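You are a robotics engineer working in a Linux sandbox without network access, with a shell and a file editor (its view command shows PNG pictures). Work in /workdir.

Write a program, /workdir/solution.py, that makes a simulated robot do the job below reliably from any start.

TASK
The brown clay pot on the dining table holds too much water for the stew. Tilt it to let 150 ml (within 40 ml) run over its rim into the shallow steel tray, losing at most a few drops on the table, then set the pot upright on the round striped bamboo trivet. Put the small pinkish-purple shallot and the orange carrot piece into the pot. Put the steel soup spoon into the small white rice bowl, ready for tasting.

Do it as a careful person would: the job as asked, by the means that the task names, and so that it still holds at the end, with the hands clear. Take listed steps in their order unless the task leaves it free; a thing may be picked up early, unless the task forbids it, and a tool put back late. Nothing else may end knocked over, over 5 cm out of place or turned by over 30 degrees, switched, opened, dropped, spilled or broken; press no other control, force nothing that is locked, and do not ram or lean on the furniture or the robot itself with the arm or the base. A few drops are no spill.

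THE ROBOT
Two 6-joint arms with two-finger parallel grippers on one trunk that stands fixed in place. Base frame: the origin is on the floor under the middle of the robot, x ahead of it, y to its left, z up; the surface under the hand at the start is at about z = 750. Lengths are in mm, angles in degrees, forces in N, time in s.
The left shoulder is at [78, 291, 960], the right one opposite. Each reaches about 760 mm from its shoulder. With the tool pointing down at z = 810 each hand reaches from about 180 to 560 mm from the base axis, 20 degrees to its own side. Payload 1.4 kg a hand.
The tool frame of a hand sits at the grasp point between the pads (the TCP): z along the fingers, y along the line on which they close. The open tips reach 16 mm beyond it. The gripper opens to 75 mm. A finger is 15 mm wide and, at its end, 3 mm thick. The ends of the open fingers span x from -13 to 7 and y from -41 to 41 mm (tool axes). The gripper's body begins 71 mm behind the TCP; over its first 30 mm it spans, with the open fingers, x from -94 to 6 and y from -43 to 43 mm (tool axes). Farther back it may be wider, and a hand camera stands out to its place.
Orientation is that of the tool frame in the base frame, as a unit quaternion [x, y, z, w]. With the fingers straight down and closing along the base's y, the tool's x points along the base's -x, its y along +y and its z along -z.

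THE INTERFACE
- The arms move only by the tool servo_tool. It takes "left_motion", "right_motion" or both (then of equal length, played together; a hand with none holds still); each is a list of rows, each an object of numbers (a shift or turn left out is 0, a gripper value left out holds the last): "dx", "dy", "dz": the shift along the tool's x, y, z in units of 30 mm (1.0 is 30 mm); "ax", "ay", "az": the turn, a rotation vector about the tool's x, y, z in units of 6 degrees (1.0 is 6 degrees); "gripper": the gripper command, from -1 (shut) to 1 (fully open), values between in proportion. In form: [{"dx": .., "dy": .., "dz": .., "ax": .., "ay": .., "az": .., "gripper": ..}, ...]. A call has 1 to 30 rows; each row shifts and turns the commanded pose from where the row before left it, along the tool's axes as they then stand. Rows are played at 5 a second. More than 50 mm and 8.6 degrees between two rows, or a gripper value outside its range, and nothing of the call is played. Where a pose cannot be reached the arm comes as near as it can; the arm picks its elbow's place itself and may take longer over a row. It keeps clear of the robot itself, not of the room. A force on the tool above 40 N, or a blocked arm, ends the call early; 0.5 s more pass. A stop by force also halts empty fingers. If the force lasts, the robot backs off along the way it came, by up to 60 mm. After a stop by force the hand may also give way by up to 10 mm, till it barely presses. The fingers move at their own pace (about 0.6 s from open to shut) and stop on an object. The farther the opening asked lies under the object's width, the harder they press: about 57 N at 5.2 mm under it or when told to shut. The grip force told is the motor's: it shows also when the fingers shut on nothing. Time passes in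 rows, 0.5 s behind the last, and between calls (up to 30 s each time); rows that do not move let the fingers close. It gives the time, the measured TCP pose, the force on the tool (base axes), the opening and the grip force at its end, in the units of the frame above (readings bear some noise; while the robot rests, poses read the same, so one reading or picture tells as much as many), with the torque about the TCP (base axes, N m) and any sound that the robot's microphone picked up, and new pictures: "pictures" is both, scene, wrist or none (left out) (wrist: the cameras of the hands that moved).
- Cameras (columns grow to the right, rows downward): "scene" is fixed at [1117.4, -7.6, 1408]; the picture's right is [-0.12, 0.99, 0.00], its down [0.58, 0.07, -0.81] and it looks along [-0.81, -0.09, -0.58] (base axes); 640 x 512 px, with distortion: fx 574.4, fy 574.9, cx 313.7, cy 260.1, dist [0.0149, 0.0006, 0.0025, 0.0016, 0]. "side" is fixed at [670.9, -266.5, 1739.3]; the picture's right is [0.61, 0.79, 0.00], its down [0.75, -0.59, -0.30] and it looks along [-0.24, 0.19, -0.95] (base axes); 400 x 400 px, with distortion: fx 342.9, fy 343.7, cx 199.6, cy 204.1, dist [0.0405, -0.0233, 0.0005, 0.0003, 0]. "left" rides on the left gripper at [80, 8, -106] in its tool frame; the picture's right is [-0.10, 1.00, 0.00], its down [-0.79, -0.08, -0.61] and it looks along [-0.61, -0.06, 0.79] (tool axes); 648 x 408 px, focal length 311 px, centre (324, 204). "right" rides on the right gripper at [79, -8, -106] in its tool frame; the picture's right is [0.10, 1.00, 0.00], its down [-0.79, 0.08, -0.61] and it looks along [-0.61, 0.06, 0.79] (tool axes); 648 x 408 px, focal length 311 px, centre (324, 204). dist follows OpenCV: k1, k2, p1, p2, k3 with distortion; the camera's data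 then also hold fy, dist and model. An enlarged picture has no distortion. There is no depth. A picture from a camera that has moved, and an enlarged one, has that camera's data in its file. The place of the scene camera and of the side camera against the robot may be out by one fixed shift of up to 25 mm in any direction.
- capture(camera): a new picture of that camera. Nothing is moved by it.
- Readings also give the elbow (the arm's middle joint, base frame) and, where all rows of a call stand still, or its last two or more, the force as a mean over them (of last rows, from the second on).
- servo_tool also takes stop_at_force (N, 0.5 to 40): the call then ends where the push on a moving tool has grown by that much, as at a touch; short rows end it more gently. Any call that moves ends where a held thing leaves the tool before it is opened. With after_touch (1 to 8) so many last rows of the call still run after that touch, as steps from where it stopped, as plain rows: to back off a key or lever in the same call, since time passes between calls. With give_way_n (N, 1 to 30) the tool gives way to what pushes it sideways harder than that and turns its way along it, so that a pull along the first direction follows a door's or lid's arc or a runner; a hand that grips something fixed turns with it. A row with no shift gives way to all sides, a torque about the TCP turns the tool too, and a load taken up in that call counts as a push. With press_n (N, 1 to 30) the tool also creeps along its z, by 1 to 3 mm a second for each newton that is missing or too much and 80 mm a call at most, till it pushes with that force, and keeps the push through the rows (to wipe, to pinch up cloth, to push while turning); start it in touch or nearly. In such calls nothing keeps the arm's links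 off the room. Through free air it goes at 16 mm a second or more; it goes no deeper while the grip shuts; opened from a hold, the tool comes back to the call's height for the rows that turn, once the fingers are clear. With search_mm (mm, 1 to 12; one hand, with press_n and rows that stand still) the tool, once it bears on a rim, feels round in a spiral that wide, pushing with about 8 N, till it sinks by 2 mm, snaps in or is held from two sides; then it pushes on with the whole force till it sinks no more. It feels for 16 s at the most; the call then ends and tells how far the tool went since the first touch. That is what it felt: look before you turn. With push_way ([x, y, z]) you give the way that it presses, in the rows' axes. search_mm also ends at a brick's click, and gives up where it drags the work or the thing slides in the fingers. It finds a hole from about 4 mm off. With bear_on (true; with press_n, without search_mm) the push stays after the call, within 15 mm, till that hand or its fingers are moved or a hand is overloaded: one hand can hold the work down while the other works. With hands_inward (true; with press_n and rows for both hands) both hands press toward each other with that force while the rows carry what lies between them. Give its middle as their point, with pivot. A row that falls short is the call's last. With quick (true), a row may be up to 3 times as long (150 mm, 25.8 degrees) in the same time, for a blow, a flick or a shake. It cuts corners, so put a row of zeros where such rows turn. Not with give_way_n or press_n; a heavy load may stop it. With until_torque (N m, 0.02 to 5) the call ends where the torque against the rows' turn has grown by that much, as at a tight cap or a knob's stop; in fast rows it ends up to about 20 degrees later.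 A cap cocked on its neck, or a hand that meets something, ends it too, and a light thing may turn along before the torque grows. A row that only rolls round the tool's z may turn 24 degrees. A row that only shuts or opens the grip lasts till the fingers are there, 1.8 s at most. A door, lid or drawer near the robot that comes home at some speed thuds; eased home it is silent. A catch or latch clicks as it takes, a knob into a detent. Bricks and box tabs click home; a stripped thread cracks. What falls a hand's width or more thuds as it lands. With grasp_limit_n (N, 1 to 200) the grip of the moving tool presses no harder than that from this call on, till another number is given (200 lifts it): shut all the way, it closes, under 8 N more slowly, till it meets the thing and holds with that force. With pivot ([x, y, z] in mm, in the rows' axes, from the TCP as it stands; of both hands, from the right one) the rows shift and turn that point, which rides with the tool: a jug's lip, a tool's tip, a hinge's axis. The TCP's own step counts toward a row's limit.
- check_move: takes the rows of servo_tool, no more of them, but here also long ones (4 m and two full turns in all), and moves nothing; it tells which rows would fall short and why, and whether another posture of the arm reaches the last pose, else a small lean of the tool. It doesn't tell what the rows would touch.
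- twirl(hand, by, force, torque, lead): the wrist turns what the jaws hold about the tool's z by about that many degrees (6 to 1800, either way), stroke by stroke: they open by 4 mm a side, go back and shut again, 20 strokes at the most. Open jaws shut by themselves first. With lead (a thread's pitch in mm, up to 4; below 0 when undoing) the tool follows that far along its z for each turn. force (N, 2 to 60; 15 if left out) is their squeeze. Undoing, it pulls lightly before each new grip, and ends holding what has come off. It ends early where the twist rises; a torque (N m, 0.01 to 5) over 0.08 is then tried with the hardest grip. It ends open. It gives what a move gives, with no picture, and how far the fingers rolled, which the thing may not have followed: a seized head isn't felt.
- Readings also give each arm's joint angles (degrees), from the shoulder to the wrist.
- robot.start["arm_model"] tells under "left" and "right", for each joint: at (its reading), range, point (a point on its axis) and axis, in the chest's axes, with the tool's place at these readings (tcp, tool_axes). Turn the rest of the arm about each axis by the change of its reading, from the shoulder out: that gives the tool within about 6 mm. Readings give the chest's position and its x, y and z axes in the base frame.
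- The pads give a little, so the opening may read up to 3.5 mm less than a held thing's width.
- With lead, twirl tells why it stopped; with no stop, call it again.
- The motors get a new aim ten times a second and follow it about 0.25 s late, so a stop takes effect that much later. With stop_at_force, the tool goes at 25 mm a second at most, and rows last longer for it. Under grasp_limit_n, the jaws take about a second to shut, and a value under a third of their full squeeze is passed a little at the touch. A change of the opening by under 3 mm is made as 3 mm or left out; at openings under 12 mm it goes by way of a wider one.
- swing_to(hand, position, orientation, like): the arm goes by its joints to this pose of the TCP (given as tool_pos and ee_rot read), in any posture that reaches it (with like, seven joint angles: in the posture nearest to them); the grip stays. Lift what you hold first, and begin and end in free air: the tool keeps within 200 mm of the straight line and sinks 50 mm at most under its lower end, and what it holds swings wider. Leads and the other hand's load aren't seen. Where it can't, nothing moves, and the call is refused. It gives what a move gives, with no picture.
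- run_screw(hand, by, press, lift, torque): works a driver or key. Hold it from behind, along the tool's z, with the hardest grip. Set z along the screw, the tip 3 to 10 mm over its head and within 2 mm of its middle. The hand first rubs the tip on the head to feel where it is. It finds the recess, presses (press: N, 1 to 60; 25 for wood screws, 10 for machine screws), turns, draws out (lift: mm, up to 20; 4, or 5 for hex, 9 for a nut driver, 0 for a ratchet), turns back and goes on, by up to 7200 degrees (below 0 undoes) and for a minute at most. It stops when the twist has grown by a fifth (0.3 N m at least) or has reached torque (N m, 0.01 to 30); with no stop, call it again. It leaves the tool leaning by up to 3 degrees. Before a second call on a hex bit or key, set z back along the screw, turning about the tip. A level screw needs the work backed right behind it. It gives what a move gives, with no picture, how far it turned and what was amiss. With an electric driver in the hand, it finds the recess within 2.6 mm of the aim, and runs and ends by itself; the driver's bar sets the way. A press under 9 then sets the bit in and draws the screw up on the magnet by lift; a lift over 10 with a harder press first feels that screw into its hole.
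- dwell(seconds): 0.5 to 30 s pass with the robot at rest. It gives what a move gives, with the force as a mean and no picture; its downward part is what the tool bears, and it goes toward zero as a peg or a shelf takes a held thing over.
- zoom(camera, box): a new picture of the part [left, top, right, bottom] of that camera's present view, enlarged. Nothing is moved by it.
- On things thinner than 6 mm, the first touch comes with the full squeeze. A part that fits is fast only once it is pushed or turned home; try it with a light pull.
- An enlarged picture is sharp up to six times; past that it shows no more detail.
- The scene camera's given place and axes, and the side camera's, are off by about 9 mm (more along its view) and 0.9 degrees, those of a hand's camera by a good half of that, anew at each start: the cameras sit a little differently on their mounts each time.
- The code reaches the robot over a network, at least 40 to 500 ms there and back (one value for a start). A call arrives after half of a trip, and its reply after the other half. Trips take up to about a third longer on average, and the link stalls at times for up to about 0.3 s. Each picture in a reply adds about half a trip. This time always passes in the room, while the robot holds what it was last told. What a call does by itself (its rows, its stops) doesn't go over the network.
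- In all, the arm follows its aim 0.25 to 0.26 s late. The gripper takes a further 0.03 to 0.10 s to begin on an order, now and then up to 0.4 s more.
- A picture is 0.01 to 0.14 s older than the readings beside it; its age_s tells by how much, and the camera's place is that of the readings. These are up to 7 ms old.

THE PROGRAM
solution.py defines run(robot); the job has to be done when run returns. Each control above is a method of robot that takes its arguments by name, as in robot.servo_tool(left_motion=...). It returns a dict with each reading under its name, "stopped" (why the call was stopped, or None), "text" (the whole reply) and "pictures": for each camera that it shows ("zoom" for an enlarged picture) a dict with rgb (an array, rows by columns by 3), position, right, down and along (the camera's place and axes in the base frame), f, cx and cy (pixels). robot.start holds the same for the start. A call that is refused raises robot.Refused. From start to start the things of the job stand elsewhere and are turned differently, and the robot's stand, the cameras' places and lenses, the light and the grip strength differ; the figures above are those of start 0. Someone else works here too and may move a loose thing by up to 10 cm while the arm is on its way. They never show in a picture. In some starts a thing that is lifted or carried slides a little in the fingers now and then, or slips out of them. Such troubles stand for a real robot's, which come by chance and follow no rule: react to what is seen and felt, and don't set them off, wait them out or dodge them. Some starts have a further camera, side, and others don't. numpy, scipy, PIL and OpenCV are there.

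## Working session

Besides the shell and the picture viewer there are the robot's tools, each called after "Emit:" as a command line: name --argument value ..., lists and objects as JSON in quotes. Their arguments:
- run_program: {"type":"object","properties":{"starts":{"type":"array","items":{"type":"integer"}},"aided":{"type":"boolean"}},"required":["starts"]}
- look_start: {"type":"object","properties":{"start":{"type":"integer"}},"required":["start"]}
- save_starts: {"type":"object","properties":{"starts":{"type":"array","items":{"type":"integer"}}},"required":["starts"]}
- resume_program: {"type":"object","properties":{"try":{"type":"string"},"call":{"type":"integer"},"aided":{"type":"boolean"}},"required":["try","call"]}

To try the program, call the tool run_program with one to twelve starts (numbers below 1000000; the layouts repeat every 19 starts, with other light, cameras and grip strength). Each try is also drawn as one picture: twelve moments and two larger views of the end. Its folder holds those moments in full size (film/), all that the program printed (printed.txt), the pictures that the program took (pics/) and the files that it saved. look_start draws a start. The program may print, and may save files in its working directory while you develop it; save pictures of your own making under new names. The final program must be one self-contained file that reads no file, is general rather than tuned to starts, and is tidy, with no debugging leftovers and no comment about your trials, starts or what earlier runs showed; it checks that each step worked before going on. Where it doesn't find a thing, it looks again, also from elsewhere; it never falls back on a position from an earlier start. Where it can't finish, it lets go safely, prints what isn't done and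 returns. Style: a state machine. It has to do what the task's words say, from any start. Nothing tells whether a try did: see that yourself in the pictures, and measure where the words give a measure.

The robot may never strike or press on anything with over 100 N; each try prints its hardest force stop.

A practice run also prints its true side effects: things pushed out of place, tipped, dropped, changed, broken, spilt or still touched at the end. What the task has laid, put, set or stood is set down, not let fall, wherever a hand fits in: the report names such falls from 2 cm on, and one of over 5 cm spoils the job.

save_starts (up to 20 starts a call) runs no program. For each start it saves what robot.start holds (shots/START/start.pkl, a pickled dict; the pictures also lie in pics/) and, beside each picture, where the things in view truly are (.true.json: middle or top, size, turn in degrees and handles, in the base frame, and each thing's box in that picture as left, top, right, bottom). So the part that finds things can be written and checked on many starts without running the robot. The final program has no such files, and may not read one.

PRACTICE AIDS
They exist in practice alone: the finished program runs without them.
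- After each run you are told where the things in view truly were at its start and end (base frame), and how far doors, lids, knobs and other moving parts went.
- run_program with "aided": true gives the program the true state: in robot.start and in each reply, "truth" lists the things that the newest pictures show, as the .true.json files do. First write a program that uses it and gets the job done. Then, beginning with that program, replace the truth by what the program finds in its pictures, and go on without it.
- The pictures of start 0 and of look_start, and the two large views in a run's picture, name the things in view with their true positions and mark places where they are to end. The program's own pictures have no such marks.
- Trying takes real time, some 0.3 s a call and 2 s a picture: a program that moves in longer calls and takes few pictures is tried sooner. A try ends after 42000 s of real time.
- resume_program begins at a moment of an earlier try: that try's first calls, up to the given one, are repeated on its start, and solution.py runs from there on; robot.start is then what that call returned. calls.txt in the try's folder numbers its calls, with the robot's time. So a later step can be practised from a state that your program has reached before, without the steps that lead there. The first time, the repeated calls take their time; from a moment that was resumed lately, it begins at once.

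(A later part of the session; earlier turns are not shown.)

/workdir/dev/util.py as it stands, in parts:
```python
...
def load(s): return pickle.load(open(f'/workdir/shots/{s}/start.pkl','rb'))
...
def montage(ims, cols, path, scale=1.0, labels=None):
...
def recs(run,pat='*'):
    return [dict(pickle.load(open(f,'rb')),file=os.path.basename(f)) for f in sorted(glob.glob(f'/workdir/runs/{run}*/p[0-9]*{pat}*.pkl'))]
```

```bash
cd /workdir/runs; for d in */; do echo $d $(ls -l --time-style=+%T $d/p0*.pkl 2>/dev/null | awk '{print $6}' | sed -n '1p;$p'); done; cat 005*/printed.txt | cut -c1-220
```

```text
002_start0/
003_start0/ 11:25:26 11:27:06
004_start0/ 11:28:35 12:12:51
005_start0/ 12:36:28 12:38:22
005_start1/ 12:36:28 12:38:03
005_start11/ 12:36:29 12:37:43
005_start14/ 12:36:01 12:37:30
005_start2/ 12:36:30 12:37:50
005_start5/ 12:36:03 12:37:29
005_start7/ 12:36:03 12:37:22
005_start8/ 12:36:03 12:37:30
left 2.0 q [ -6.3 -12.5 112.6  71.2  85.8 -25.8] lag [-0.11 -0.13 -0.09 -0.05 -0.24 -0.21] dq [-33.19 -21.41  22.84 -10.36  -4.84 -52.84] F [2.9, -0.8, 2.4]
right 4.9 q [ -6.1 -12.4 112.3  71.5  86.  -25.7] lag [-0.26 -0.28  0.34 -0.39 -0.41 -0.46] dq [-48.3  -25.24  27.43 -10.83  -4.57 -67.72] F [4.0, 1.1, 2.0]
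right 11.8 q [ -6.   17.   97.6  59.6  79.3 -62.9] lag [ 0.07  0.55 -0.35 -0.18 -0.44 -0.42] dq [  0.45  30.22 -15.32 -11.8   -6.74 -37.3 ] F [-5.0, 0.1, -1.8]
right 15.5 q [15.8 22.  96.6 59.3 91.2 23.1] lag [ 0.29  0.76 -0.61 -0.09  0.33  0.51] dq [22.02  5.26 -1.3  -0.15 12.73 86.95] F [-2.7, -1.5, 0.0]
right 19.1 q [ 37.9  27.3  94.8  59.1 104.1 110.1] lag [ 0.28  0.84 -0.29  0.11  0.23  0.56] dq [22.02  5.26 -1.3  -0.15 12.73 86.95] F [-0.3, -0.7, 2.1]
right 23.2 q [37.2 44.1 62.8 70.8 92.5 31.4] lag [-0.19  0.62 -0.18 -0.   -0.28 -0.55] dq [ -1.04  16.77 -32.25  11.96 -12.09 -79.64] F [-1.9, -1.7, 0.8]
right 27.2 q [ 36.2  62.1  36.9  75.2  80.6 -48.3] lag [-0.17  0.45  0.22 -0.12 -0.5  -0.44] dq [ -1.04  17.78 -25.4    4.1  -12.09 -79.64] F [3.3, 3.0, 1.4]
right 30.1 q [30.8 57.2 41.2 70.6 90.2 -8.2] lag [-0.15 -0.75 -0.3  -0.16  0.16  0.19] dq [-5.39 -6.21  4.04 -4.71 10.26 40.74] F [-5.6, -3.5, -2.1]
right 33.0 q [ 25.5  50.4  62.8  48.9 100.4  32.2] lag [-0.25 -1.24  0.94 -0.86  0.18  0.51] dq [ -5.39  -7.21  22.67 -22.35  10.26  40.74] F [6.1, 2.8, -0.1]
right 36.1 q [38.7 53.1 46.1 67.3 87.6  0.8] lag [ 0.24  0.48  0.25 -0.32 -0.54 -0.53] dq [ 13.74   4.45 -17.48  18.94 -13.52 -32.48] F [-1.2, -2.2, -0.4]
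right 39.0 q [ 52.5  57.3  43.2  71.8  74.1 -31.7] lag [ 0.2   0.67 -0.05 -0.07 -0.49 -0.57] dq [ 13.74   4.33  -3.04   4.62 -13.52 -32.48] F [-9.1, -11.3, -2.9]
right 43.7 q [ -5.8 -12.1 111.7  71.7  85.5 -26.2] lag [-0.58 -0.61  0.89 -0.51  0.11  0.12] dq [-59.12 -70.65  69.37  -0.47  11.98   6.15] F [2.7, 0.9, 2.1]
left 45.9 q [ 27.4   3.6 121.7  51.1  88.9 -13.5] lag [ 0.45  0.35  0.38 -0.35  0.49  0.27] dq [ 34.23  16.75   9.35 -20.35   3.74  12.74] F [-2.8, 3.1, 0.3]
left 48.9 q [ 39.6  28.1  86.6  63.6  85.9 -46.1] lag [ 0.12  0.53 -0.37  0.15 -0.55 -0.24] dq [ 11.88  24.71 -35.81  13.04  -3.97 -33.05] F [-5.8, 6.3, -1.3]
left 51.6 q [ 51.3  52.8  50.6  76.7  81.6 -79.1] lag [ 0.3   0.73 -0.35  0.2  -0.25 -0.29] dq [ 11.88  24.71 -35.81  13.04  -3.97 -33.05] F [-5.2, 6.7, -0.5]
left 56.4 q [44.8 55.8 42.6 81.2 99.7  5. ] lag [-0.22  0.2   0.36 -0.21  0.3   0.41] dq [-7.03  2.75 -7.69  4.31 18.57 84.81] F [-1.8, 4.2, -0.1]
left 60.9 q [ 37.7  57.7  43.8  77.2 117.9  89.7] lag [-0.18  0.36  0.52 -0.33  0.56  0.42] dq [-7.03  2.04  1.48 -4.15 18.57 84.81] F [-5.7, 3.6, -0.6]
left 64.4 q [25.5 56.7 42.7 74.3 99.1 14.9] lag [-0.24 -1.04 -0.25 -0.11 -0.3  -0.25] dq [-12.33  -2.59  -1.6   -2.9  -19.64 -75.52] F [5.4, -3.9, -0.2]
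left 68.2 q [ 13.2  53.1  56.6  56.4  79.7 -60.4] lag [-0.3  -0.79 -0.24  0.24 -0.48 -0.42] dq [-12.33  -3.41  13.98 -17.66 -19.64 -75.52] F [7.7, -2.4, -0.9]
left 71.7 q [13.3 60.8 32.  75.7 93.  -0.7] lag [-0.04  0.43 -0.2   0.13  0.3   0.2 ] dq [  0.37   9.06 -24.8   19.46  14.1   60.43] F [-6.1, 2.1, -1.3]
left 75.0 q [ 13.5  66.6  29.2  76.6 107.1  59.6] lag [ 0.12 -0.46  1.03 -0.49  0.3   0.41] dq [ 0.37  5.23 -2.2   0.69 14.1  60.43] F [-2.6, 2.0, -0.6]
left 78.9 q [ -6.1 -12.3 112.3  71.4  85.8 -25.8] lag [-0.27 -0.5   0.4  -0.3  -0.18 -0.24] dq [-20.04 -79.25  83.12  -5.48 -21.84 -86.07] F [4.0, -0.4, 1.2]
left 1.5 q [ -5.8 -12.8 112.6  71.3  85.9 -25.5] lag [-0.58  0.07  0.05 -0.21 -0.38 -0.55] dq [-13.17 -13.82  14.35  -9.66  -4.76 -32.82] F [3.3, -1.2, 3.5]
right 5.0 q [ -6.3 -12.4 112.6  71.1  85.9 -25.9] lag [-0.03 -0.3   0.07 -0.03 -0.23 -0.11] dq [-55.13 -40.16  47.81 -16.43  -3.95 -74.66] F [4.1, -0.6, 2.5]
right 10.5 q [  3.7  13.4  95.3  58.5  88.2 -21.9] lag [ 0.24  0.39 -0.63 -0.02  0.2   0.03] dq [ 10.33  26.56 -17.85 -12.73   2.82   4.17] F [-7.4, -1.6, -2.6]
right 12.6 q [ 14.1  40.   77.1  46.   91.  -17.8] lag [ 0.15  0.38 -0.21 -0.24  0.14  0.16] dq [ 10.33  26.56 -17.85 -12.73   2.82   4.17] F [-6.3, -2.2, -0.5]
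right 14.8 q [32.3 40.8 68.5 63.5 91.1 31. ] lag [ 0.1   0.47 -0.21  0.11 -0.1   0.27] dq [18.2   0.84 -8.68 17.97 -0.19 49.01] F [0.6, -1.0, 0.3]
right 16.9 q [50.4 43.2 67.7 71.3 90.9 80. ] lag [ 0.24  0.57  0.12  0.32 -0.07  0.33] dq [18.2   2.63 -0.64  8.14 -0.19 49.01] F [1.1, -0.2, 1.4]
right 19.8 q [48.5 48.3 55.9 63.4 86.7 33.5] lag [-0.27  0.83 -0.72  0.26 -0.49 -0.25] dq [ -2.41   5.14 -12.28  -8.28  -4.57 -47.06] F [1.8, 3.8, 0.8]
right 22.7 q [ 46.   54.4  49.8  48.   81.8 -13.6] lag [-0.18  0.32  0.31 -0.4  -0.04 -0.11] dq [ -2.41   5.63  -5.05 -16.01  -4.57 -47.06] F [1.2, -0.4, 0.5]
right 24.9 q [41.4 54.1 47.2 52.2 93.3  5. ] lag [-0.21 -0.15  0.35 -0.12  0.32  0.36] dq [-4.65 -0.62 -2.71  4.62 11.95 19.15] F [2.0, 2.3, -0.2]
right 27.0 q [ 36.6  54.1  52.7  48.9 105.   24. ] lag [-0.07 -0.72  0.02  0.1   0.67  0.6 ] dq [-4.65 -0.66  5.23 -3.27 11.95 19.15] F [4.9, 3.9, -0.3]
right 29.3 q [52.1 53.9 50.3 50.5 98.1 12.9] lag [ 0.17 -0.68 -1.1   0.57 -0.42 -0.31] dq [ 15.7   -0.11  -3.65   2.29  -7.92 -11.94] F [2.9, 3.2, -1.6]
right 31.1 q [61.3 53.7 52.2 46.9 93.4  5.9] lag [ 6.63 -0.25  2.93 -3.49 -3.59 -5.23] dq [ 15.7    0.21   6.05  -7.73  -7.92 -11.94] F [4.6, 10.0, 0.6]
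right 36.7 q [-14.5 -24.4 116.4  77.8  87.  -21.7] lag [ 8.08 11.73 -3.83 -6.59 -1.54 -4.35] dq [-74.36 -66.19  57.43  27.73  -4.19 -26.68] F [3.9, 0.9, 3.9]
left 39.0 q [-13.5  -6.1 128.1  60.5  81.1 -67.5] lag [-0.41  0.32  0.21 -0.13 -0.34 -0.49] dq [ -7.51   6.99  15.61 -10.75  -4.82 -41.93] F [-0.6, -0.7, 0.4]
left 41.1 q [ 16.5   4.8 119.8  51.2  83.7 -50.6] lag [ 0.27  0.53 -0.72 -0.16  0.32  0.25] dq [30.65 10.99 -9.18 -9.31  3.21 17.58] F [-3.2, 2.7, 0.5]
left 43.3 q [ 47.2  17.1 113.5  37.7  86.9 -32.8] lag [ 0.11  0.7  -0.69 -0.43  0.21  0.06] dq [ 30.65  12.58  -6.29 -13.8    3.21  17.58] F [-4.6, 5.2, 0.0]
left 47.0 q [ 33.5  20.5 100.3  46.9  88.   20.8] lag [-0.28  0.41 -0.37  0.11 -0.06  0.41] dq [-14.11   3.14 -12.99   9.9    0.8   54.05] F [-7.3, 3.0, -0.8]
left 50.5 q [19.5 28.6 96.2 42.6 88.7 75. ] lag [-0.29  0.56 -0.25  0.21  0.07  0.3 ] dq [-14.11   8.29  -3.9   -4.34   0.8   54.05] F [-3.0, 1.1, 1.3]
left 52.5 q [10.7 27.8 93.  40.2 91.  43. ] lag [-0.28 -0.69 -0.71 -0.02  0.24 -0.35] dq [ -8.77  -2.15  -3.59  -2.63   2.45 -32.64] F [0.1, -1.5, -2.4]
left 54.4 q [ 2.  29.7 97.7 23.4 93.5 10.5] lag [-0.42  0.52  0.15 -0.1   0.24 -0.51] dq [ -8.77   3.03   5.7  -17.09   2.45 -32.64] F [3.1, -1.6, 0.8]
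left 57.1 q [  0.9  33.   82.   45.3  83.6 -25.7] lag [-0.19  0.35 -0.26  0.1  -0.24 -0.38] dq [ -0.88   3.37 -16.44  22.41 -10.28 -36.11] F [-5.5, -0.8, -0.7]
left 59.4 q [  0.2  38.6  71.8  59.1  73.7 -61.8] lag [-0.29  0.63 -0.47  0.2  -0.57 -0.33] dq [ -0.88   5.72 -10.04  13.66 -10.28 -36.11] F [-5.5, -0.7, -1.7]
left 62.4 q [ -6.3 -12.5 112.5  70.7  85.2 -26.3] lag [-0.09 -0.29  0.12  0.46  0.32  0.24] dq [ -6.26 -51.95  41.12  11.96  12.47  36.17] F [2.7, 0.0, 1.5]
left 1.9 q [ -6.1 -12.5 112.2  71.6  85.8 -25.8] lag [-0.33 -0.36  0.56 -0.6  -0.18 -0.3 ] dq [-31.35 -18.24  19.1   -9.77  -4.84 -51.12] F [2.8, -0.7, 2.5]
right 4.6 q [ -5.6 -12.7 112.5  71.5  86.1 -25.1] lag [-0.74 -0.09  0.19 -0.4  -0.48 -0.82] dq [-47.87 -24.11  26.28 -10.29  -3.8  -67.18] F [3.2, 1.1, 2.3]
right 9.1 q [-12.5  10.8 112.6  36.8  68.9 -29.8] lag [-0.24  0.63 -0.7  -0.07 -0.59 -0.26] dq [ -6.41  24.25  -0.85 -34.34 -17.37  -4.08] F [-5.9, 1.1, -0.2]
right 11.4 q [ 18.3  26.   92.2  45.8  76.8 -28.8] lag [ 0.26  0.88 -0.8   0.52  0.5  -0.54] dq [ 31.32  15.32 -20.35   9.43   9.05   0.83] F [-6.3, -2.7, -1.2]
right 13.7 q [ 49.7  41.6  72.8  54.1  86.1 -28.1] lag [ 0.16  0.96 -0.68  0.12  0.3  -0.4 ] dq [ 31.32  15.72 -19.3    7.98   9.05   0.83] F [-3.3, -4.2, 0.6]
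right 15.2 q [ 40.9  44.   62.8  57.9  78.9 -39.1] lag [-0.17  1.35 -1.73  1.07 -0.79 -0.57] dq [ -9.06   2.68 -10.7    4.51  -8.18 -11.19] F [-3.1, -2.0, -2.6]
right 16.6 q [ 31.8  49.1  58.7  53.5  70.2 -50.4] lag [-0.08  0.1   0.81 -0.37 -0.34 -0.42] dq [ -9.06   3.98  -1.91  -5.57  -8.18 -11.19] F [-10.7, -6.1, -1.3]
right 18.1 q [ 34.3  54.9  43.9  61.6  77.5 -36.9] lag [0.1  0.3  0.16 0.08 0.25 0.18] dq [  2.66   5.99 -15.41   8.43   7.88  14.16] F [-12.3, -8.8, -1.9]
right 19.5 q [ 37.   60.   37.5  61.5  85.6 -22.6] lag [ 0.1   0.58 -0.07  0.39  0.07  0.1 ] dq [ 2.66  5.42 -6.8   0.39  7.88 14.16] F [-7.9, -7.5, -1.3]
right 21.2 q [ 47.2  63.4  28.1  64.3  85.4 -26.6] lag [ 0.15  0.96 -0.85  0.73 -0.44 -0.25] dq [10.33  3.38 -9.27  2.53 -0.68 -4.28] F [-8.2, -8.6, -2.0]
right 22.7 q [ 57.4  66.4  30.9  57.   84.6 -30.7] lag [ 0.24 -3.14  4.68 -2.78 -0.41 -0.43] dq [10.33 -0.55  7.13 -9.94 -0.68 -4.28] F [5.2, 6.6, 1.5]
right 28.0 q [ -6.2 -12.4 112.2  71.1  85.5 -26.6] lag [-0.09 -0.34  0.38  0.04  0.17  0.6 ] dq [-64.1  -76.18  77.46  16.58   1.26   5.05] F [2.5, 0.0, 2.1]
left 29.7 q [  5.   -7.5 126.   49.   78.1 -13.7] lag [ 0.24  0.61  0.77 -1.31 -0.44  0.22] dq [ 11.59   5.93  14.02 -23.3   -7.96  12.5 ] F [1.9, 1.2, 2.2]
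left 32.2 q [ 20.3   8.4 113.7  46.8  71.7 -39.8] lag [ 0.21  0.63 -0.84 -0.16 -0.31 -0.52] dq [ 15.36  15.89 -13.76  -1.28  -6.23 -26.77] F [-3.4, 2.6, 1.0]
left 34.5 q [ 35.7  24.6  99.4  45.4  65.5 -66.7] lag [ 0.22  0.45 -0.42 -0.01 -0.28 -0.34] dq [ 15.36  15.89 -13.76  -1.28  -6.23 -26.77] F [-6.5, 5.7, -1.3]
left 36.0 q [ 35.4  39.4  71.   57.4  70.1 -63.5] lag [-0.15  0.62 -0.58  0.39  0.43 -0.07] dq [ -0.66  15.12 -28.84  12.6    5.32   3.56] F [-8.0, 4.5, -2.3]
left 37.4 q [ 35.   55.2  47.4  64.   75.4 -60.1] lag [-0.39  1.04 -1.07  0.52  0.5   0.22] dq [ -0.66  16.17 -23.98   6.7    5.32   3.56] F [-9.4, 4.9, -2.1]
left 39.5 q [ 21.7  55.6  44.9  64.9  74.1 -42.9] lag [-0.12 -0.62 -0.67  0.34 -0.11  0.35] dq [-13.05  -1.17  -2.4    0.84  -1.83  17.48] F [12.0, -4.6, 1.4]
left 41.4 q [  8.5  53.8  51.9  56.7  72.3 -25.4] lag [-0.05 -0.43 -0.54  0.3  -0.2   0.43] dq [-13.05  -1.82   7.69  -8.6   -1.83  17.48] F [13.2, -1.4, 1.3]
left 43.1 q [ 8.9 53.9 47.1 61.  78.6 -8.8] lag [ 0.43  0.33 -1.06  0.48  0.44  0.35] dq [ 0.82  0.86 -5.5   4.63  6.85 16.65] F [-8.8, 2.4, -3.3]
left 44.7 q [ 9.7 54.  52.8 54.3 85.3  7.8] lag [ 0.44  0.76 -0.04 -0.24  0.54  0.48] dq [ 0.82  0.68  6.6  -7.3   6.85 16.65] F [1.2, -0.4, 1.2]
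left 48.2 q [ -6.3 -12.4 113.   70.3  85.6 -25.8] lag [-0.06 -0.28 -0.38  0.8  -0.   -0.29] dq [-16.54 -67.57  59.92  16.99  -0.25 -34.34] F [2.3, 0.0, 2.4]
left 1.4 q [ -6.1 -12.4 112.1  71.6  86.2 -25.5] lag [-0.23 -0.36  0.49 -0.43 -0.52 -0.42] dq [-16.37 -17.63  18.52  -9.68  -4.69 -36.03] F [2.8, -1.1, 2.5]
right 4.4 q [ -6.1 -12.4 112.3  71.5  85.7 -25.8] lag [-0.23 -0.38  0.35 -0.37 -0.17 -0.2 ] dq [-53.6  -36.58  42.65 -14.45  -3.88 -73.02] F [5.0, -0.5, 2.9]
right 8.1 q [  5.3  -2.7 117.7  55.3  91.6  20.6] lag [ 0.19  0.27  0.5  -0.38  0.3   0.06] dq [ 11.92  10.36   5.47 -16.24   6.28  46.76] F [0.6, -1.9, 2.4]
right 10.2 q [ 17.2   7.5 123.2  39.   97.7  67.2] lag [ 0.26  0.42  0.43 -0.41  0.4   0.23] dq [ 11.92  10.36   5.47 -16.24   6.28  46.76] F [0.9, -0.6, 1.0]
right 13.3 q [ 34.3   8.  117.5  41.8  85.7  22.1] lag [ 0.19 -0.43 -0.36  0.19 -0.32 -0.21] dq [ 17.07  -0.32  -6.52   3.41 -12.79 -45.61] F [-0.1, -0.4, -0.9]
right 16.6 q [ 51.3  11.7 117.5  33.7  73.  -23.4] lag [ 0.27  0.41  0.29 -0.17 -0.38 -0.35] dq [ 17.07   4.38   0.76  -8.57 -12.79 -45.61] F [1.6, 0.6, 1.9]
right 17.9 q [ 53.4  30.8  84.7  54.9  80.2 -22.8] lag [ 0.27  0.91 -1.06  0.61  0.31  0.23] dq [  2.06  19.62 -34.16  22.06   7.96   1.18] F [-4.5, -7.1, -1.2]
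right 19.1 q [ 55.6  51.4  54.7  71.4  88.4 -21.5] lag [ 0.07  1.29 -1.29  0.92  0.11  0.19] dq [  2.06  20.97 -30.14  16.69   7.96   1.18] F [-6.5, -9.9, -1.7]
right 22.9 q [  49.9   65.6   29.    77.6   80.1 -101.9] lag [-0.1   0.87 -0.69  0.38 -0.24 -0.32] dq [ -5.94  13.76 -24.99   5.68  -8.63 -80.8 ] F [-0.3, -0.1, -0.8]
right 24.6 q [ 57.5  59.7  36.9  66.1  79.3 -71.6] lag [ 0.09 -1.65  2.32 -1.06 -0.46  0.26] dq [  7.81  -8.44  10.97 -13.06  -0.99  30.89] F [3.8, 6.2, 2.5]
right 25.9 q [ 61.5  54.2  51.7  52.2  78.8 -55.8] lag [  3.92  -5.81  12.97 -13.37  -0.93  15.46] dq [  7.81  -9.68  25.39 -26.23  -0.99  30.89] F [7.8, 12.9, 0.7]
right 31.2 q [ -1.6   9.4  78.5  78.2  88.8 -31.7] lag [ -4.77 -22.12  34.01  -7.06  -3.28   5.7 ] dq [-71.78 -61.01  47.77  32.48   7.7   14.35] F [7.9, -0.2, 4.5]
left 34.0 q [  5.8 -10.7 123.3  63.3  91.5  41.8] lag [ 0.26  0.22  0.45 -0.41  0.28  0.55] dq [12.45  2.24 11.15 -8.29  6.16 68.48] F [-0.7, 0.0, 2.3]
left 36.9 q [ 18.4  -8.5 134.5  55.   97.6 110.6] lag [ 0.06  0.32  0.35 -0.35  0.21  0.23] dq [12.45  2.24 11.15 -8.29  6.16 68.48] F [-0.4, 0.7, 1.1]
left 40.9 q [ 38.    7.8 117.   51.5  88.9  46.9] lag [ 0.22  0.35 -0.44 -0.24 -0.21 -0.16] dq [ 19.73  16.48 -18.44  -3.37  -9.16 -64.19] F [-2.5, 2.8, -0.5]
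left 44.8 q [ 57.9  24.4  99.2  47.   79.8 -17.1] lag [ 0.07  0.7  -0.57 -0.11 -0.19 -0.36] dq [ 19.73  16.82 -17.8   -4.37  -9.16 -64.19] F [-1.5, 2.7, -0.8]
left 46.3 q [ 50.8  19.7 101.8  49.4  80.5 -42.2] lag [-0.33 -0.68  0.11  0.29  0.09 -0.38] dq [ -7.51  -6.     3.23   2.78   0.94 -25.12] F [0.8, -3.0, -1.4]
left 47.8 q [ 43.4  17.4 111.4  42.7  81.4 -67.1] lag [-0.4  -0.8   0.61 -0.7   0.07 -0.54] dq [ -7.51  -2.43  10.03  -7.59   0.94 -25.12] F [2.2, -2.7, 1.1]
left 50.1 q [ 23.9  27.1  90.   56.6  77.2 -48. ] lag [-0.36  0.53 -0.48  0.35 -0.26  0.04] dq [-19.44  11.09 -22.44  14.96  -4.55  19.77] F [-3.6, 1.6, -0.1]
left 52.4 q [  4.3  41.7  75.2  60.6  72.7 -28.4] lag [-0.15  0.54 -0.46  0.23 -0.3   0.26] dq [-19.44  14.5  -14.63   3.74  -4.55  19.77] F [-9.8, -0.5, -0.3]
left 53.9 q [  7.4  40.5  70.7  69.   77.6 -45.9] lag [ 0.07 -0.56 -0.28  0.03 -0.   -0.44] dq [  3.44  -2.31  -4.41   8.29   5.31 -18.21] F [-1.3, 0.2, -1.6]
left 55.4 q [ 10.8  40.4  74.7  66.3  82.7 -64.5] lag [ 0.14 -0.47  0.25 -0.21  0.23 -0.1 ] dq [  3.44   0.01   4.55  -2.99   5.31 -18.21] F [5.4, -1.2, 0.2]
left 58.3 q [ -6.1 -12.5 112.5  70.8  85.5 -26.2] lag [-0.32 -0.15  0.03  0.38  0.04  0.14] dq [-17.35 -52.64  37.62   5.11   2.61  38.51] F [2.5, 0.2, 1.9]
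left 1.4 q [ -6.  -12.6 112.5  71.4  85.9 -25.5] lag [-0.44 -0.13  0.18 -0.26 -0.41 -0.64] dq [-16.55 -18.04  18.98  -9.83  -3.98 -36.2 ] F [4.7, -2.0, 3.8]
right 4.1 q [ -6.2 -12.4 112.5  71.3  85.7 -25.8] lag [-0.27 -0.34  0.05 -0.11 -0.19 -0.37] dq [-51.37 -31.93  36.08 -12.88  -3.86 -70.91] F [2.6, 0.2, 1.5]
right 7.7 q [ 15.5   6.7 113.9  34.7 107.   27. ] lag [ 0.17  0.47  0.46 -0.18  0.35  0.32] dq [ 22.1   19.99   1.68 -36.58  21.78  53.37] F [-0.6, -0.4, 1.5]
right 10.4 q [34.  33.2 76.2 55.  98.1 -3.1] lag [ 0.05  1.16 -1.6   1.04 -0.39 -0.35] dq [ 18.34  27.1  -39.59  21.39  -9.71 -30.85] F [-4.8, -3.2, -1.0]
right 13.0 q [ 52.3  60.7  35.5  76.8  88.3 -33.8] lag [ 0.09  0.47  0.15  0.18 -0.39 -0.51] dq [ 18.34  27.1  -39.59  21.39  -9.71 -30.85] F [-3.6, -4.9, -0.9]
right 15.5 q [42.3 58.7 38.8 70.6 94.6 -2.6] lag [-0.35  0.03 -1.89  1.08  0.15  0.3 ] dq [-10.47  -2.88   1.93  -5.75   6.81  32.11] F [-3.8, -2.4, -2.2]
right 17.9 q [ 31.6  55.5  45.7  60.3 101.2  29.6] lag [-0.15 -0.89 -0.07 -0.04  0.31  0.32] dq [-10.47  -4.1    8.92 -11.52   6.81  32.11] F [3.4, 2.4, -1.8]
right 19.3 q [29.7 53.1 49.7 58.4 95.2 33. ] lag [-0.29 -0.89 -0.02  0.11 -0.48  0.15] dq [-1.99 -2.36  3.91 -1.79 -6.79  3.35] F [10.3, 7.4, 0.0]
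right 20.5 q [27.7 50.7 61.8 48.3 88.2 36.2] lag [-0.24 -0.88  0.03  0.03 -0.22  0.41] dq [ -1.99  -2.29  12.08 -10.03  -6.79   3.35] F [7.9, 4.6, 0.2]
right 22.8 q [43.9 52.9 48.4 53.2 88.9 14.3] lag [ 0.15  0.42  0.16 -0.08  0.1  -0.24] dq [ 16.52   3.48 -13.27   4.77   0.92 -22.53] F [0.3, -0.1, 1.4]
right 25.1 q [60.2 55.6 50.5 43.  89.6 -8.1] lag [ 0.3   1.9  -1.7   0.69  0.23 -0.39] dq [ 16.52   4.17   0.15  -9.34   0.92 -22.53] F [-1.4, -2.8, 0.6]
right 30.2 q [ -6.3 -12.5 112.4  71.   85.7 -26.1] lag [-0.12 -0.24  0.27  0.13 -0.09  0.11] dq [-66.89 -70.2   63.79  27.46  -4.26 -17.53] F [3.2, 0.5, 1.5]
left 34.8 q [  9.    5.7 112.7  56.5  96.5  90.3] lag [ 0.    0.82 -0.32 -0.5   0.16  0.15] dq [ 15.45  19.23  -0.18 -15.17  11.11 116.5 ] F [-1.6, 1.4, -0.3]
left 39.9 q [33.9 27.9 90.4 52.7 87.4 -1.3] lag [ 0.22  0.9  -0.97  0.11 -0.2  -0.26] dq [ 25.01  22.38 -23.01  -3.17  -9.66 -92.02] F [-3.0, 3.9, 0.2]
left 41.2 q [36.5 42.1 66.7 55.4 93.8  7.8] lag [ 0.07  0.36 -0.45  0.38  0.21  0.37] dq [  2.47  13.57 -23.2    2.98   7.05   9.8 ] F [-7.9, 6.8, -2.9]
left 42.5 q [ 38.7  56.7  48.6  52.  100.7  17.8] lag [ 0.31  0.54 -0.07  0.09  0.49  0.23] dq [  2.47  14.62 -17.29  -3.98   7.05   9.8 ] F [6.0, -5.3, 1.7]
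left 44.2 q [22.1 53.  49.6 55.7 91.   0.9] lag [-0.09 -1.17  0.89  0.1  -0.16 -0.38] dq [-16.99  -5.35   1.81   3.74 -10.35 -17.48] F [3.2, -1.9, -0.2]
left 45.9 q [  5.3  47.3  62.4  49.4  80.8 -16.5] lag [-0.2  -0.54  0.07 -0.39 -0.33 -0.33] dq [-16.99  -4.98  11.85  -6.66 -10.35 -17.48] F [5.5, -0.9, -0.3]
left 47.2 q [  5.4  44.9  64.5  47.5  81.7 -16.3] lag [ 0.1  -0.82  0.39 -0.53  0.38  0.12] dq [ 0.47 -2.64  2.26 -1.83  1.63  0.77] F [7.6, -0.9, 0.8]
left 48.4 q [  5.8  43.3  73.6  37.6  83.2 -15.7] lag [ 0.21 -0.58  0.19 -0.36  0.53  0.29] dq [ 0.47 -1.31  8.87 -9.76  1.63  0.77] F [3.4, 0.8, 0.0]
left 51.5 q [ -5.8 -12.6 112.3  70.8  85.5 -25.5] lag [-0.58 -0.21  0.37  0.35  0.02 -0.6 ] dq [-12.36 -55.52  38.9   33.84   1.89 -10.65] F [3.7, -0.7, 1.9]
left 1.8 q [ -5.9 -12.3 112.   71.4  86.1 -25. ] lag [-0.49 -0.41  0.58 -0.22 -0.51 -0.92] dq [-33.35 -21.15  22.49 -10.31  -3.91 -52.66] F [2.6, -0.2, 1.6]
right 4.2 q [ -6.2 -12.4 112.4  71.4  85.9 -25.5] lag [-0.28 -0.38  0.28 -0.26 -0.32 -0.59] dq [-47.6  -23.71  25.46 -10.61  -4.83 -67.03] F [2.6, 1.7, 1.2]
right 6.6 q [ -6.    5.6 114.3  52.4  79.7 -25.9] lag [ 0.21  0.36  0.68 -0.56 -0.4   0.1 ] dq [  0.55  18.68   2.43 -19.33  -6.31   0.16] F [-0.2, -0.9, 2.5]
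right 9.1 q [ 16.6   2.7 122.   50.4  73.7 -50.7] lag [ 0.46 -0.73  0.47 -0.17 -0.18  0.04] dq [ 22.93  -3.9    7.36  -1.6   -5.73 -24.73] F [0.9, -0.6, 0.3]
right 11.5 q [ 39.9  -0.3 131.5  45.6  68.2 -74.7] lag [ 0.15 -0.4   0.57 -0.42 -0.42 -0.61] dq [ 22.93  -2.7    9.56  -5.    -5.73 -24.73] F [3.4, 0.3, 1.3]
right 14.1 q [ 35.4  18.6 102.3  49.9  82.7 -30.6] lag [-0.27  0.55 -0.43  0.04  0.46  0.47] dq [ -4.83  19.78 -30.11   4.68  15.35  45.24] F [-3.7, -1.5, -1.5]
right 16.7 q [30.7 40.3 76.1 48.7 98.1 14.9] lag [-0.36  0.55 -0.26 -0.08  0.42  0.37] dq [ -4.83  21.73 -26.06  -1.33  15.35  45.24] F [-2.5, -1.1, 0.5]
right 18.0 q [29.7 44.2 62.3 67.1 96.5 27.3] lag [-0.39  0.46 -0.06 -0.   -0.48  0.41] dq [ -1.     3.76 -13.57  18.57  -2.48  12.68] F [-7.3, -4.2, -1.3]
right 19.1 q [28.7 49.2 60.  72.5 93.8 40.3] lag [-0.34  1.11 -0.65  0.61 -0.33  0.16] dq [-1.    5.62 -2.82  5.96 -2.48 12.68] F [-3.1, -1.5, 0.8]
right 22.2 q [46.1 55.7 42.2 78.9 89.3 -4.6] lag [ 0.14  0.87 -1.01  0.38 -0.4  -0.74] dq [ 17.93   6.27 -18.24   6.17  -4.52 -45.82] F [-4.5, -5.0, -1.8]
right 24.8 q [ 61.2  59.3  40.8  71.6  85.5 -43.1] lag [ 3.01  2.4  -2.22 -0.63 -1.03 -8.14] dq [ 17.93   5.21  -2.66  -8.35  -4.52 -45.82] F [-0.1, -0.2, 0.8]
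right 29.7 q [-10.2 -26.  116.9  80.4  88.1 -19.8] lag [ 3.77 13.14 -4.19 -9.27 -2.59 -6.35] dq [-70.59 -74.45  74.09   0.23   1.08  25.09] F [1.5, 1.6, 1.4]
left 33.5 q [ 30.4  -1.7 121.6  68.7  97.1  91.6] lag [0.2  0.37 0.07 0.11 0.4  0.21] dq [ 37.01  11.37   9.01  -2.25  11.84 117.8 ] F [1.3, 1.3, 1.6]
left 37.4 q [47.8 23.2 90.3 68.6 86.1 25.8] lag [ 0.33  0.38 -0.3  -0.11 -0.31 -0.28] dq [ 17.55  24.95 -31.69  -0.39 -11.69 -66.31] F [1.2, -0.6, -0.1]
left 41.4 q [ 65.4  47.7  58.9  67.9  74.5 -40.4] lag [ 0.34  0.81 -0.65  0.19 -0.43 -0.47] dq [ 17.55  24.95 -31.69  -0.39 -11.69 -66.31] F [-1.1, 2.1, -0.6]
left 44.3 q [47.3 39.1 73.2 55.2 81.3 -4. ] lag [-0.02 -0.93  0.4  -0.28  0.46  0.73] dq [-18.42 -10.26  15.14 -13.04   7.72  37.55] F [2.5, -2.1, -0.1]
left 47.1 q [29.  29.5 91.5 38.3 89.3 33.7] lag [-0.13 -0.79  0.25 -0.22  0.25  0.56] dq [-18.42  -9.51  18.37 -17.02   7.72  37.55] F [4.1, -3.0, 0.3]
left 48.3 q [21.7 29.8 86.6 47.  93.9 36.3] lag [ 0.15  0.78 -0.8   0.56  0.52  0.81] dq [-6.99  1.85 -5.97  9.43  4.91  2.85] F [-6.2, 2.4, -0.5]
left 49.5 q [14.8 32.5 83.9 52.1 98.8 39.3] lag [ 0.12  1.02 -0.75  0.41  0.46  0.68] dq [-6.99  3.   -2.78  5.09  4.91  2.85] F [-3.4, 0.4, 0.4]
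left 51.4 q [14.  37.4 74.  60.8 90.6 14.2] lag [-0.16  0.49 -0.18  0.06 -0.45 -0.49] dq [ -1.04   4.32  -9.32   8.45  -9.11 -26.23] F [0.3, -0.8, 0.4]
left 53.0 q [ 13.   42.5  69.   64.1  81.5 -12.3] lag [-0.14  0.79 -0.71  0.4  -0.32 -0.2 ] dq [ -1.04   5.29  -5.24   3.41  -9.11 -26.23] F [-5.3, 0.7, -0.8]
left 55.7 q [ -6.4 -12.4 112.5  70.8  85.2 -26.1] lag [ 0.02 -0.32  0.18  0.31  0.28 -0.01] dq [-19.21 -55.95  44.19   6.72   4.48 -13.52] F [3.2, -1.0, 2.3]
left 2.2 q [ -6.3 -12.2 112.1  71.7  85.8 -25.8] lag [-0.08 -0.45  0.52 -0.55 -0.31 -0.28] dq [-37.39 -28.47  31.58 -11.77  -4.35 -56.82] F [3.9, -0.7, 2.8]
right 3.9 q [ -6.9 -12.6 112.6  71.1  85.7 -26.4] lag [ 0.45 -0.24  0.09 -0.04 -0.12  0.36] dq [ 23.11 -17.79  18.36  -9.22  -4.77   3.34] F [3.3, -1.2, 1.8]
right 8.7 q [ 10.4  43.3  64.2  57.  106.5  38.2] lag [ 0.13  0.87 -0.93  0.09  0.17  0.25] dq [ 16.91  56.88 -49.35 -14.01  21.12  64.45] F [-7.5, -2.5, -1.3]
right 10.0 q [13.3 31.6 84.5 50.8 98.4 29.1] lag [ 0.23 -0.8   0.63 -0.54 -0.33 -0.22] dq [  2.93 -13.38  21.85  -6.82  -8.73  -9.53] F [8.1, 1.4, 1.2]
right 11.3 q [ 16.2  18.5 108.5  41.3  89.7  19.4] lag [ 0.22 -0.51  0.16 -0.01 -0.44 -0.07] dq [  2.93 -12.83  23.56  -9.08  -8.73  -9.53] F [6.1, 1.3, -0.3]
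right 14.1 q [ 22.5  30.2  85.9  50.7  77.2 -25.2] lag [ 0.29  0.56 -0.57  0.29 -0.23 -0.26] dq [  6.36  12.75 -23.26   9.72 -12.27 -44.75] F [-4.8, -2.0, -0.3]
right 16.8 q [ 28.9  43.8  64.6  57.7  65.  -70. ] lag [ 0.16  0.36 -0.08 -0.09 -0.27 -0.21] dq [  6.36  13.52 -20.99   6.68 -12.27 -44.75] F [-8.4, -4.9, -1.4]
right 18.2 q [ 28.4  49.6  53.3  70.2  65.5 -84. ] lag [-0.49  0.56 -0.46  0.24  0.22 -0.35] dq [ -1.14   6.06 -11.81  12.99   1.06 -14.19] F [-7.6, -3.8, -2.0]
right 19.6 q [ 27.1  55.9  47.3  77.2  66.6 -98.3] lag [-0.29  0.62 -0.24  0.05  0.27 -0.28] dq [ -1.14   6.19  -5.46   6.52   1.06 -14.19] F [0.0, 0.6, -0.9]
right 22.8 q [ 55.8  67.2  29.3  56.7  86.2 -10.6] lag [ 0.19  0.25 -0.07  0.    0.36  0.23] dq [ 29.14  10.83 -17.74 -20.64  19.76  88.09] F [3.2, 3.4, 0.4]
right 28.1 q [ -6.1 -12.5 112.4  70.8  85.9 -26.1] lag [-0.27 -0.17  0.14  0.38 -0.3  -0.01] dq [-62.35 -80.03  83.2   14.64  -1.   -15.6 ] F [-0.8, -0.6, -2.2]
left 31.4 q [ 17.6  21.1  98.9  61.7  86.2 -70.5] lag [ 0.11  0.77 -0.68 -0.11  0.13 -0.46] dq [ 24.06  34.54 -14.41  -9.53   0.76 -45.04] F [-4.3, 1.8, -0.2]
left 33.6 q [ 38.   38.2  73.5  53.8  87.2 -56.2] lag [ 0.1   0.38 -0.12 -0.26  0.15 -0.  ] dq [ 20.5   16.83 -24.9   -8.01   1.04  15.  ] F [-5.6, 7.1, -1.6]
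left 35.9 q [ 58.6  55.7  51.7  42.   88.3 -41.2] lag [ 0.05  0.63 -0.25 -0.29  0.11  0.18] dq [ 20.5   17.6  -21.73 -11.95   1.04  15.  ] F [-5.6, 10.2, -0.7]
left 37.5 q [ 48.6  57.7  39.8  61.3  86.1 -46.3] lag [-0.15  0.83 -1.32  0.9  -0.18 -0.47] dq [-10.24   2.26 -12.98  20.48  -2.59  -5.67] F [-10.1, 10.4, -2.6]
left 39.0 q [ 38.4  58.4  40.6  69.1  83.6 -52. ] lag [-0.21  0.97 -0.72  0.7  -0.23 -0.36] dq [-10.24   0.87   1.12   7.77  -2.59  -5.67] F [-7.5, 6.4, -1.9]
left 41.6 q [ 26.2  54.4  47.   62.1  90.2 -19.9] lag [-0.39 -1.29  0.62 -0.38  0.12  0.2 ] dq [-12.36  -6.13   7.7   -8.07   7.12  32.78] F [10.6, -4.6, 1.1]
left 44.1 q [13.7 47.8 63.7 45.2 97.2 12.7] lag [-0.25 -1.02  0.44 -0.18  0.24  0.32] dq [-12.36  -6.35  16.55 -16.7    7.12  32.78] F [8.4, -1.9, 0.4]
left 46.3 q [ 11.6  46.5  62.4  49.6  83.5 -19.8] lag [-0.35 -0.83 -0.71  0.45 -0.45 -0.29] dq [ -2.16  -1.25  -2.15   4.76 -14.39 -33.23] F [-6.9, 0.1, -2.9]
left 48.4 q [  9.5  46.2  67.7  45.   69.  -52.9] lag [-0.37 -0.52  0.02  0.27 -0.34 -0.49] dq [ -2.16   0.1    5.83  -4.56 -14.39 -33.23] F [8.2, -0.4, 0.2]
left 51.8 q [ -6.2 -12.3 112.4  70.6  85.3 -26.4] lag [-0.22 -0.45  0.22  0.55  0.21  0.34] dq [-15.54 -58.48  44.97  25.81  16.89  27.29] F [2.8, 0.4, 2.0]
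left 1.9 q [ -6.1 -12.6 112.5  71.5  85.8 -25.9] lag [-0.18 -0.14  0.12 -0.28 -0.12 -0.04] dq [-31.49 -18.24  19.26  -9.7   -4.06 -51.14] F [3.9, -0.4, 2.8]
right 4.9 q [ -6.2 -12.4 112.3  71.5  85.9 -25.7] lag [-0.23 -0.41  0.42 -0.48 -0.33 -0.43] dq [-50.72 -30.56  34.23 -12.4   -4.02 -70.14] F [1.6, 0.5, 3.4]
right 10.2 q [  4.6   9.9 110.6  54.7  92.    8. ] lag [ 0.24  0.5  -0.32 -0.46  0.38  0.3 ] dq [ 11.26  23.18  -2.41 -16.8    6.83  34.32] F [-4.6, 0.5, 1.1]
right 13.2 q [ 10.9   0.7 124.3  50.3  77.2 -34.8] lag [ 0.16 -0.3   0.03  0.11 -0.26 -0.43] dq [  6.18 -10.05  14.07  -3.87 -15.52 -43.55] F [-0.1, -1.1, 0.0]
right 16.1 q [ 17.   -6.9 142.3  40.2  61.7 -78.2] lag [ 0.07 -0.34  0.26 -0.17 -0.39 -0.75] dq [  6.18  -7.63  18.24 -10.46 -15.52 -43.55] F [3.5, 0.2, 0.1]
right 18.9 q [ 27.6   2.3 122.8  39.5  79.8 -23.6] lag [ 0.39  0.33 -0.69  0.31  0.66  0.46] dq [ 10.71   9.82 -20.27  -0.27  19.05  55.67] F [-6.3, -2.7, -0.8]
right 21.8 q [ 38.4  16.9 110.6  26.5  98.9  32.2] lag [ 0.25  0.68 -0.7  -0.08  0.56  0.3 ] dq [ 10.71  14.96 -12.38 -13.29  19.05  55.67] F [-3.3, -3.5, 0.4]
right 23.4 q [44.  26.1 93.8 35.1 92.3 28.9] lag [ 0.12  0.7  -0.64  0.57 -0.37 -0.4 ] dq [  5.49   9.22 -16.69   9.18  -7.55  -4.1 ] F [-5.0, -4.3, -1.9]
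right 24.9 q [49.4 36.8 80.6 39.2 84.5 24.5] lag [ 0.23  0.87 -0.63  0.4  -0.29 -0.2 ] dq [  5.49  10.87 -13.23   4.07  -7.55  -4.1 ] F [-4.9, -5.4, -1.0]
right 27.1 q [56.4 40.4 69.8 49.6 84.3  3.9] lag [ 0.21  0.84 -0.86  0.58 -0.21 -0.2 ] dq [  7.03   3.7  -11.11  10.58  -0.27 -20.59] F [-5.7, -9.5, -1.5]
right 29.1 q [ 63.5  44.8  61.   57.3  83.9 -16.6] lag [ 0.19  0.82 -0.56  0.43 -0.12 -0.32] dq [  7.03   4.22  -8.41   7.36  -0.27 -20.59] F [-5.9, -11.0, -2.9]
right 34.0 q [ -6.2 -12.2 112.4  70.9  85.2 -26. ] lag [-0.16 -0.46  0.23  0.27  0.34  0.04] dq [-70.09 -58.29  52.19  13.49   1.76  -9.19] F [4.5, 0.6, 1.9]
left 35.6 q [  4.9  -8.3 121.8  61.4  84.5 -34.9] lag [ 0.4   0.52  0.22 -0.13 -0.16 -0.34] dq [11.71  5.03  9.36 -9.88 -1.24 -9.1 ] F [-0.2, 0.5, 2.8]
left 37.3 q [ 16.9  -3.  130.9  51.8  83.4 -44.1] lag [ 0.17  0.38  0.44 -0.39 -0.21 -0.08] dq [11.71  5.03  9.36 -9.88 -1.24 -9.1 ] F [0.8, 1.9, 1.8]
left 39.9 q [ 42.3  26.5  91.   52.5  82.6 -30.8] lag [ 0.13  0.45 -0.31  0.19 -0.16  0.24] dq [ 25.4   29.65 -40.67   1.31  -0.57  13.7 ] F [0.8, -1.3, 0.5]
left 42.6 q [ 67.8  55.9  50.5  54.   82.2 -17. ] lag [ 0.05  0.73 -0.46 -0.   -0.31  0.16] dq [ 25.4   29.66 -40.64   1.27  -0.57  13.7 ] F [-3.9, 11.3, -1.7]
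left 44.4 q [ 58.9  37.6  76.8  43.8  83.  -13.3] lag [-0.08 -0.93  0.24 -0.28  0.1   0.43] dq [ -8.92 -19.84  26.79 -10.38   1.24   4.02] F [2.2, -3.6, -0.4]
left 46.0 q [ 50.3  18.7 107.6  28.   84.2  -8.9] lag [-0.38 -0.54  0.18 -0.2   0.15  0.09] dq [ -8.92 -18.57  30.95 -15.8    1.24   4.02] F [5.1, -5.7, -0.6]
left 49.6 q [  15.7   27.6   91.9   55.1   77.9 -110.1] lag [-0.08  0.68 -0.48  0.14 -0.25 -0.35] dq [ -34.32   10.04  -16.32   27.41   -6.75 -101.64] F [-3.7, 1.0, 0.4]
left 51.2 q [  13.    29.8   86.3   60.5   70.6 -103.8] lag [-0.19  0.65 -0.68  0.27 -0.35  0.31] dq [-2.8   2.18 -5.89  5.6  -7.35  7.  ] F [-2.8, 0.9, -1.0]
left 52.7 q [ 10.3  34.2  86.   58.5  63.4 -96.8] lag [-0.2   0.63 -0.49 -0.13 -0.42  0.44] dq [-2.8   4.37 -0.09 -2.39 -7.35  7.  ] F [-9.8, 0.0, -1.5]
left 57.1 q [ -6.4 -12.2 112.2  71.   85.2 -26.6] lag [ 0.01 -0.55  0.5   0.07  0.39  0.45] dq [-16.46 -47.55  27.14  12.73  22.6   70.4 ] F [3.1, -0.4, 0.6]
```

```bash
cd /workdir/dev; python3 -c "
from util import *
R=[r for s in (0,5,14) for r in recs(f'005_start{s}/'[:-1],'zscene') if 1][:0]
for s in (0,5,14): R+=[r for r in [dict(pickle.load(open(f,'rb'))) for f in sorted(glob.glob(f'/workdir/runs/005_start{s}/p0*zscene*.pkl'))]]
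montage([r['rgb'] for r in R],5,'../view/a.png',0.62,[r['tag'] for r in R])
"
```

```text
(no output)
```

View /workdir/view/a.png

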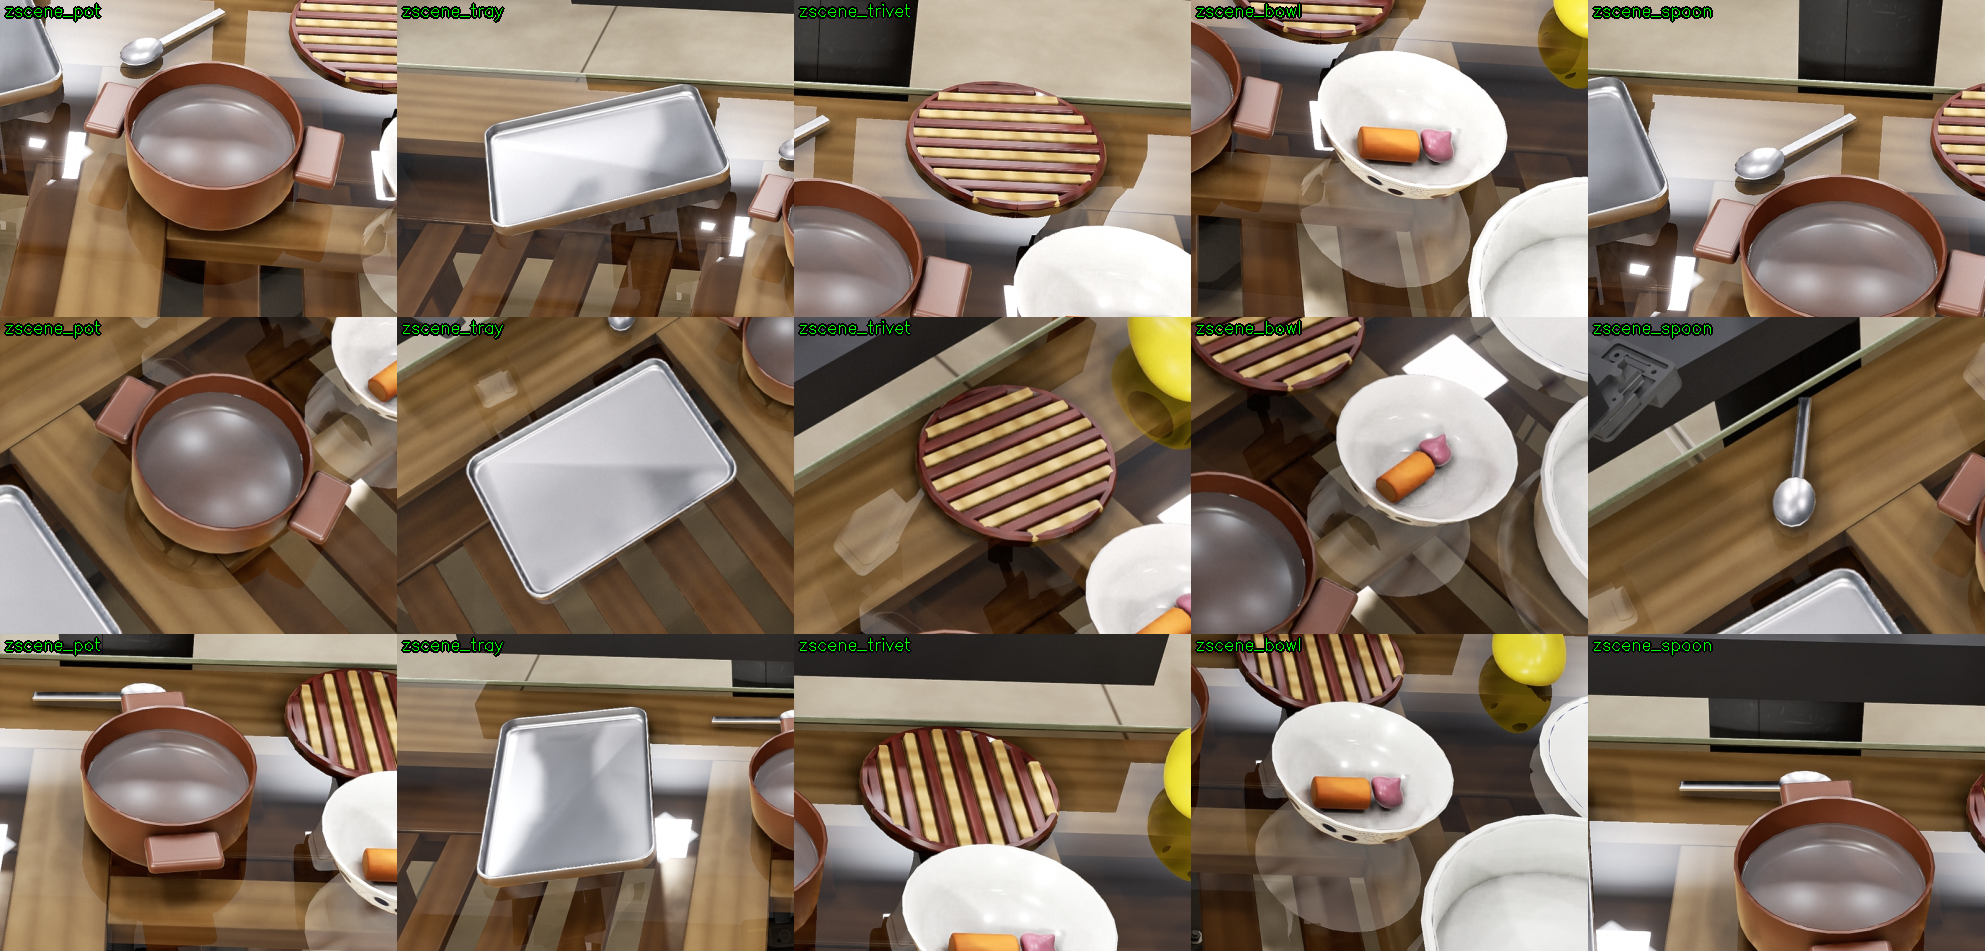

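```bash
cd /workdir/dev; cat >> util.py <<'EOF'
def pics(pat): return [dict(pickle.load(open(f,'rb')),file=f[14:-4]) for f in sorted(glob.glob(f'/workdir/runs/{pat}.pkl'))]
EOF
python3 -c "
from util import *
R=pics('005*/p0*t_spoon')[:10]+pics('005*/p0*t_bowl')[:10]+pics('005*/p0*t_tray')[:5]+pics('005*/p0*t_trivet')[:5]
montage([r['rgb'] for r in R],5,'../view/a.png',0.6,[r['file'][4:] for r in R])
"
```

```text
(no output)
```

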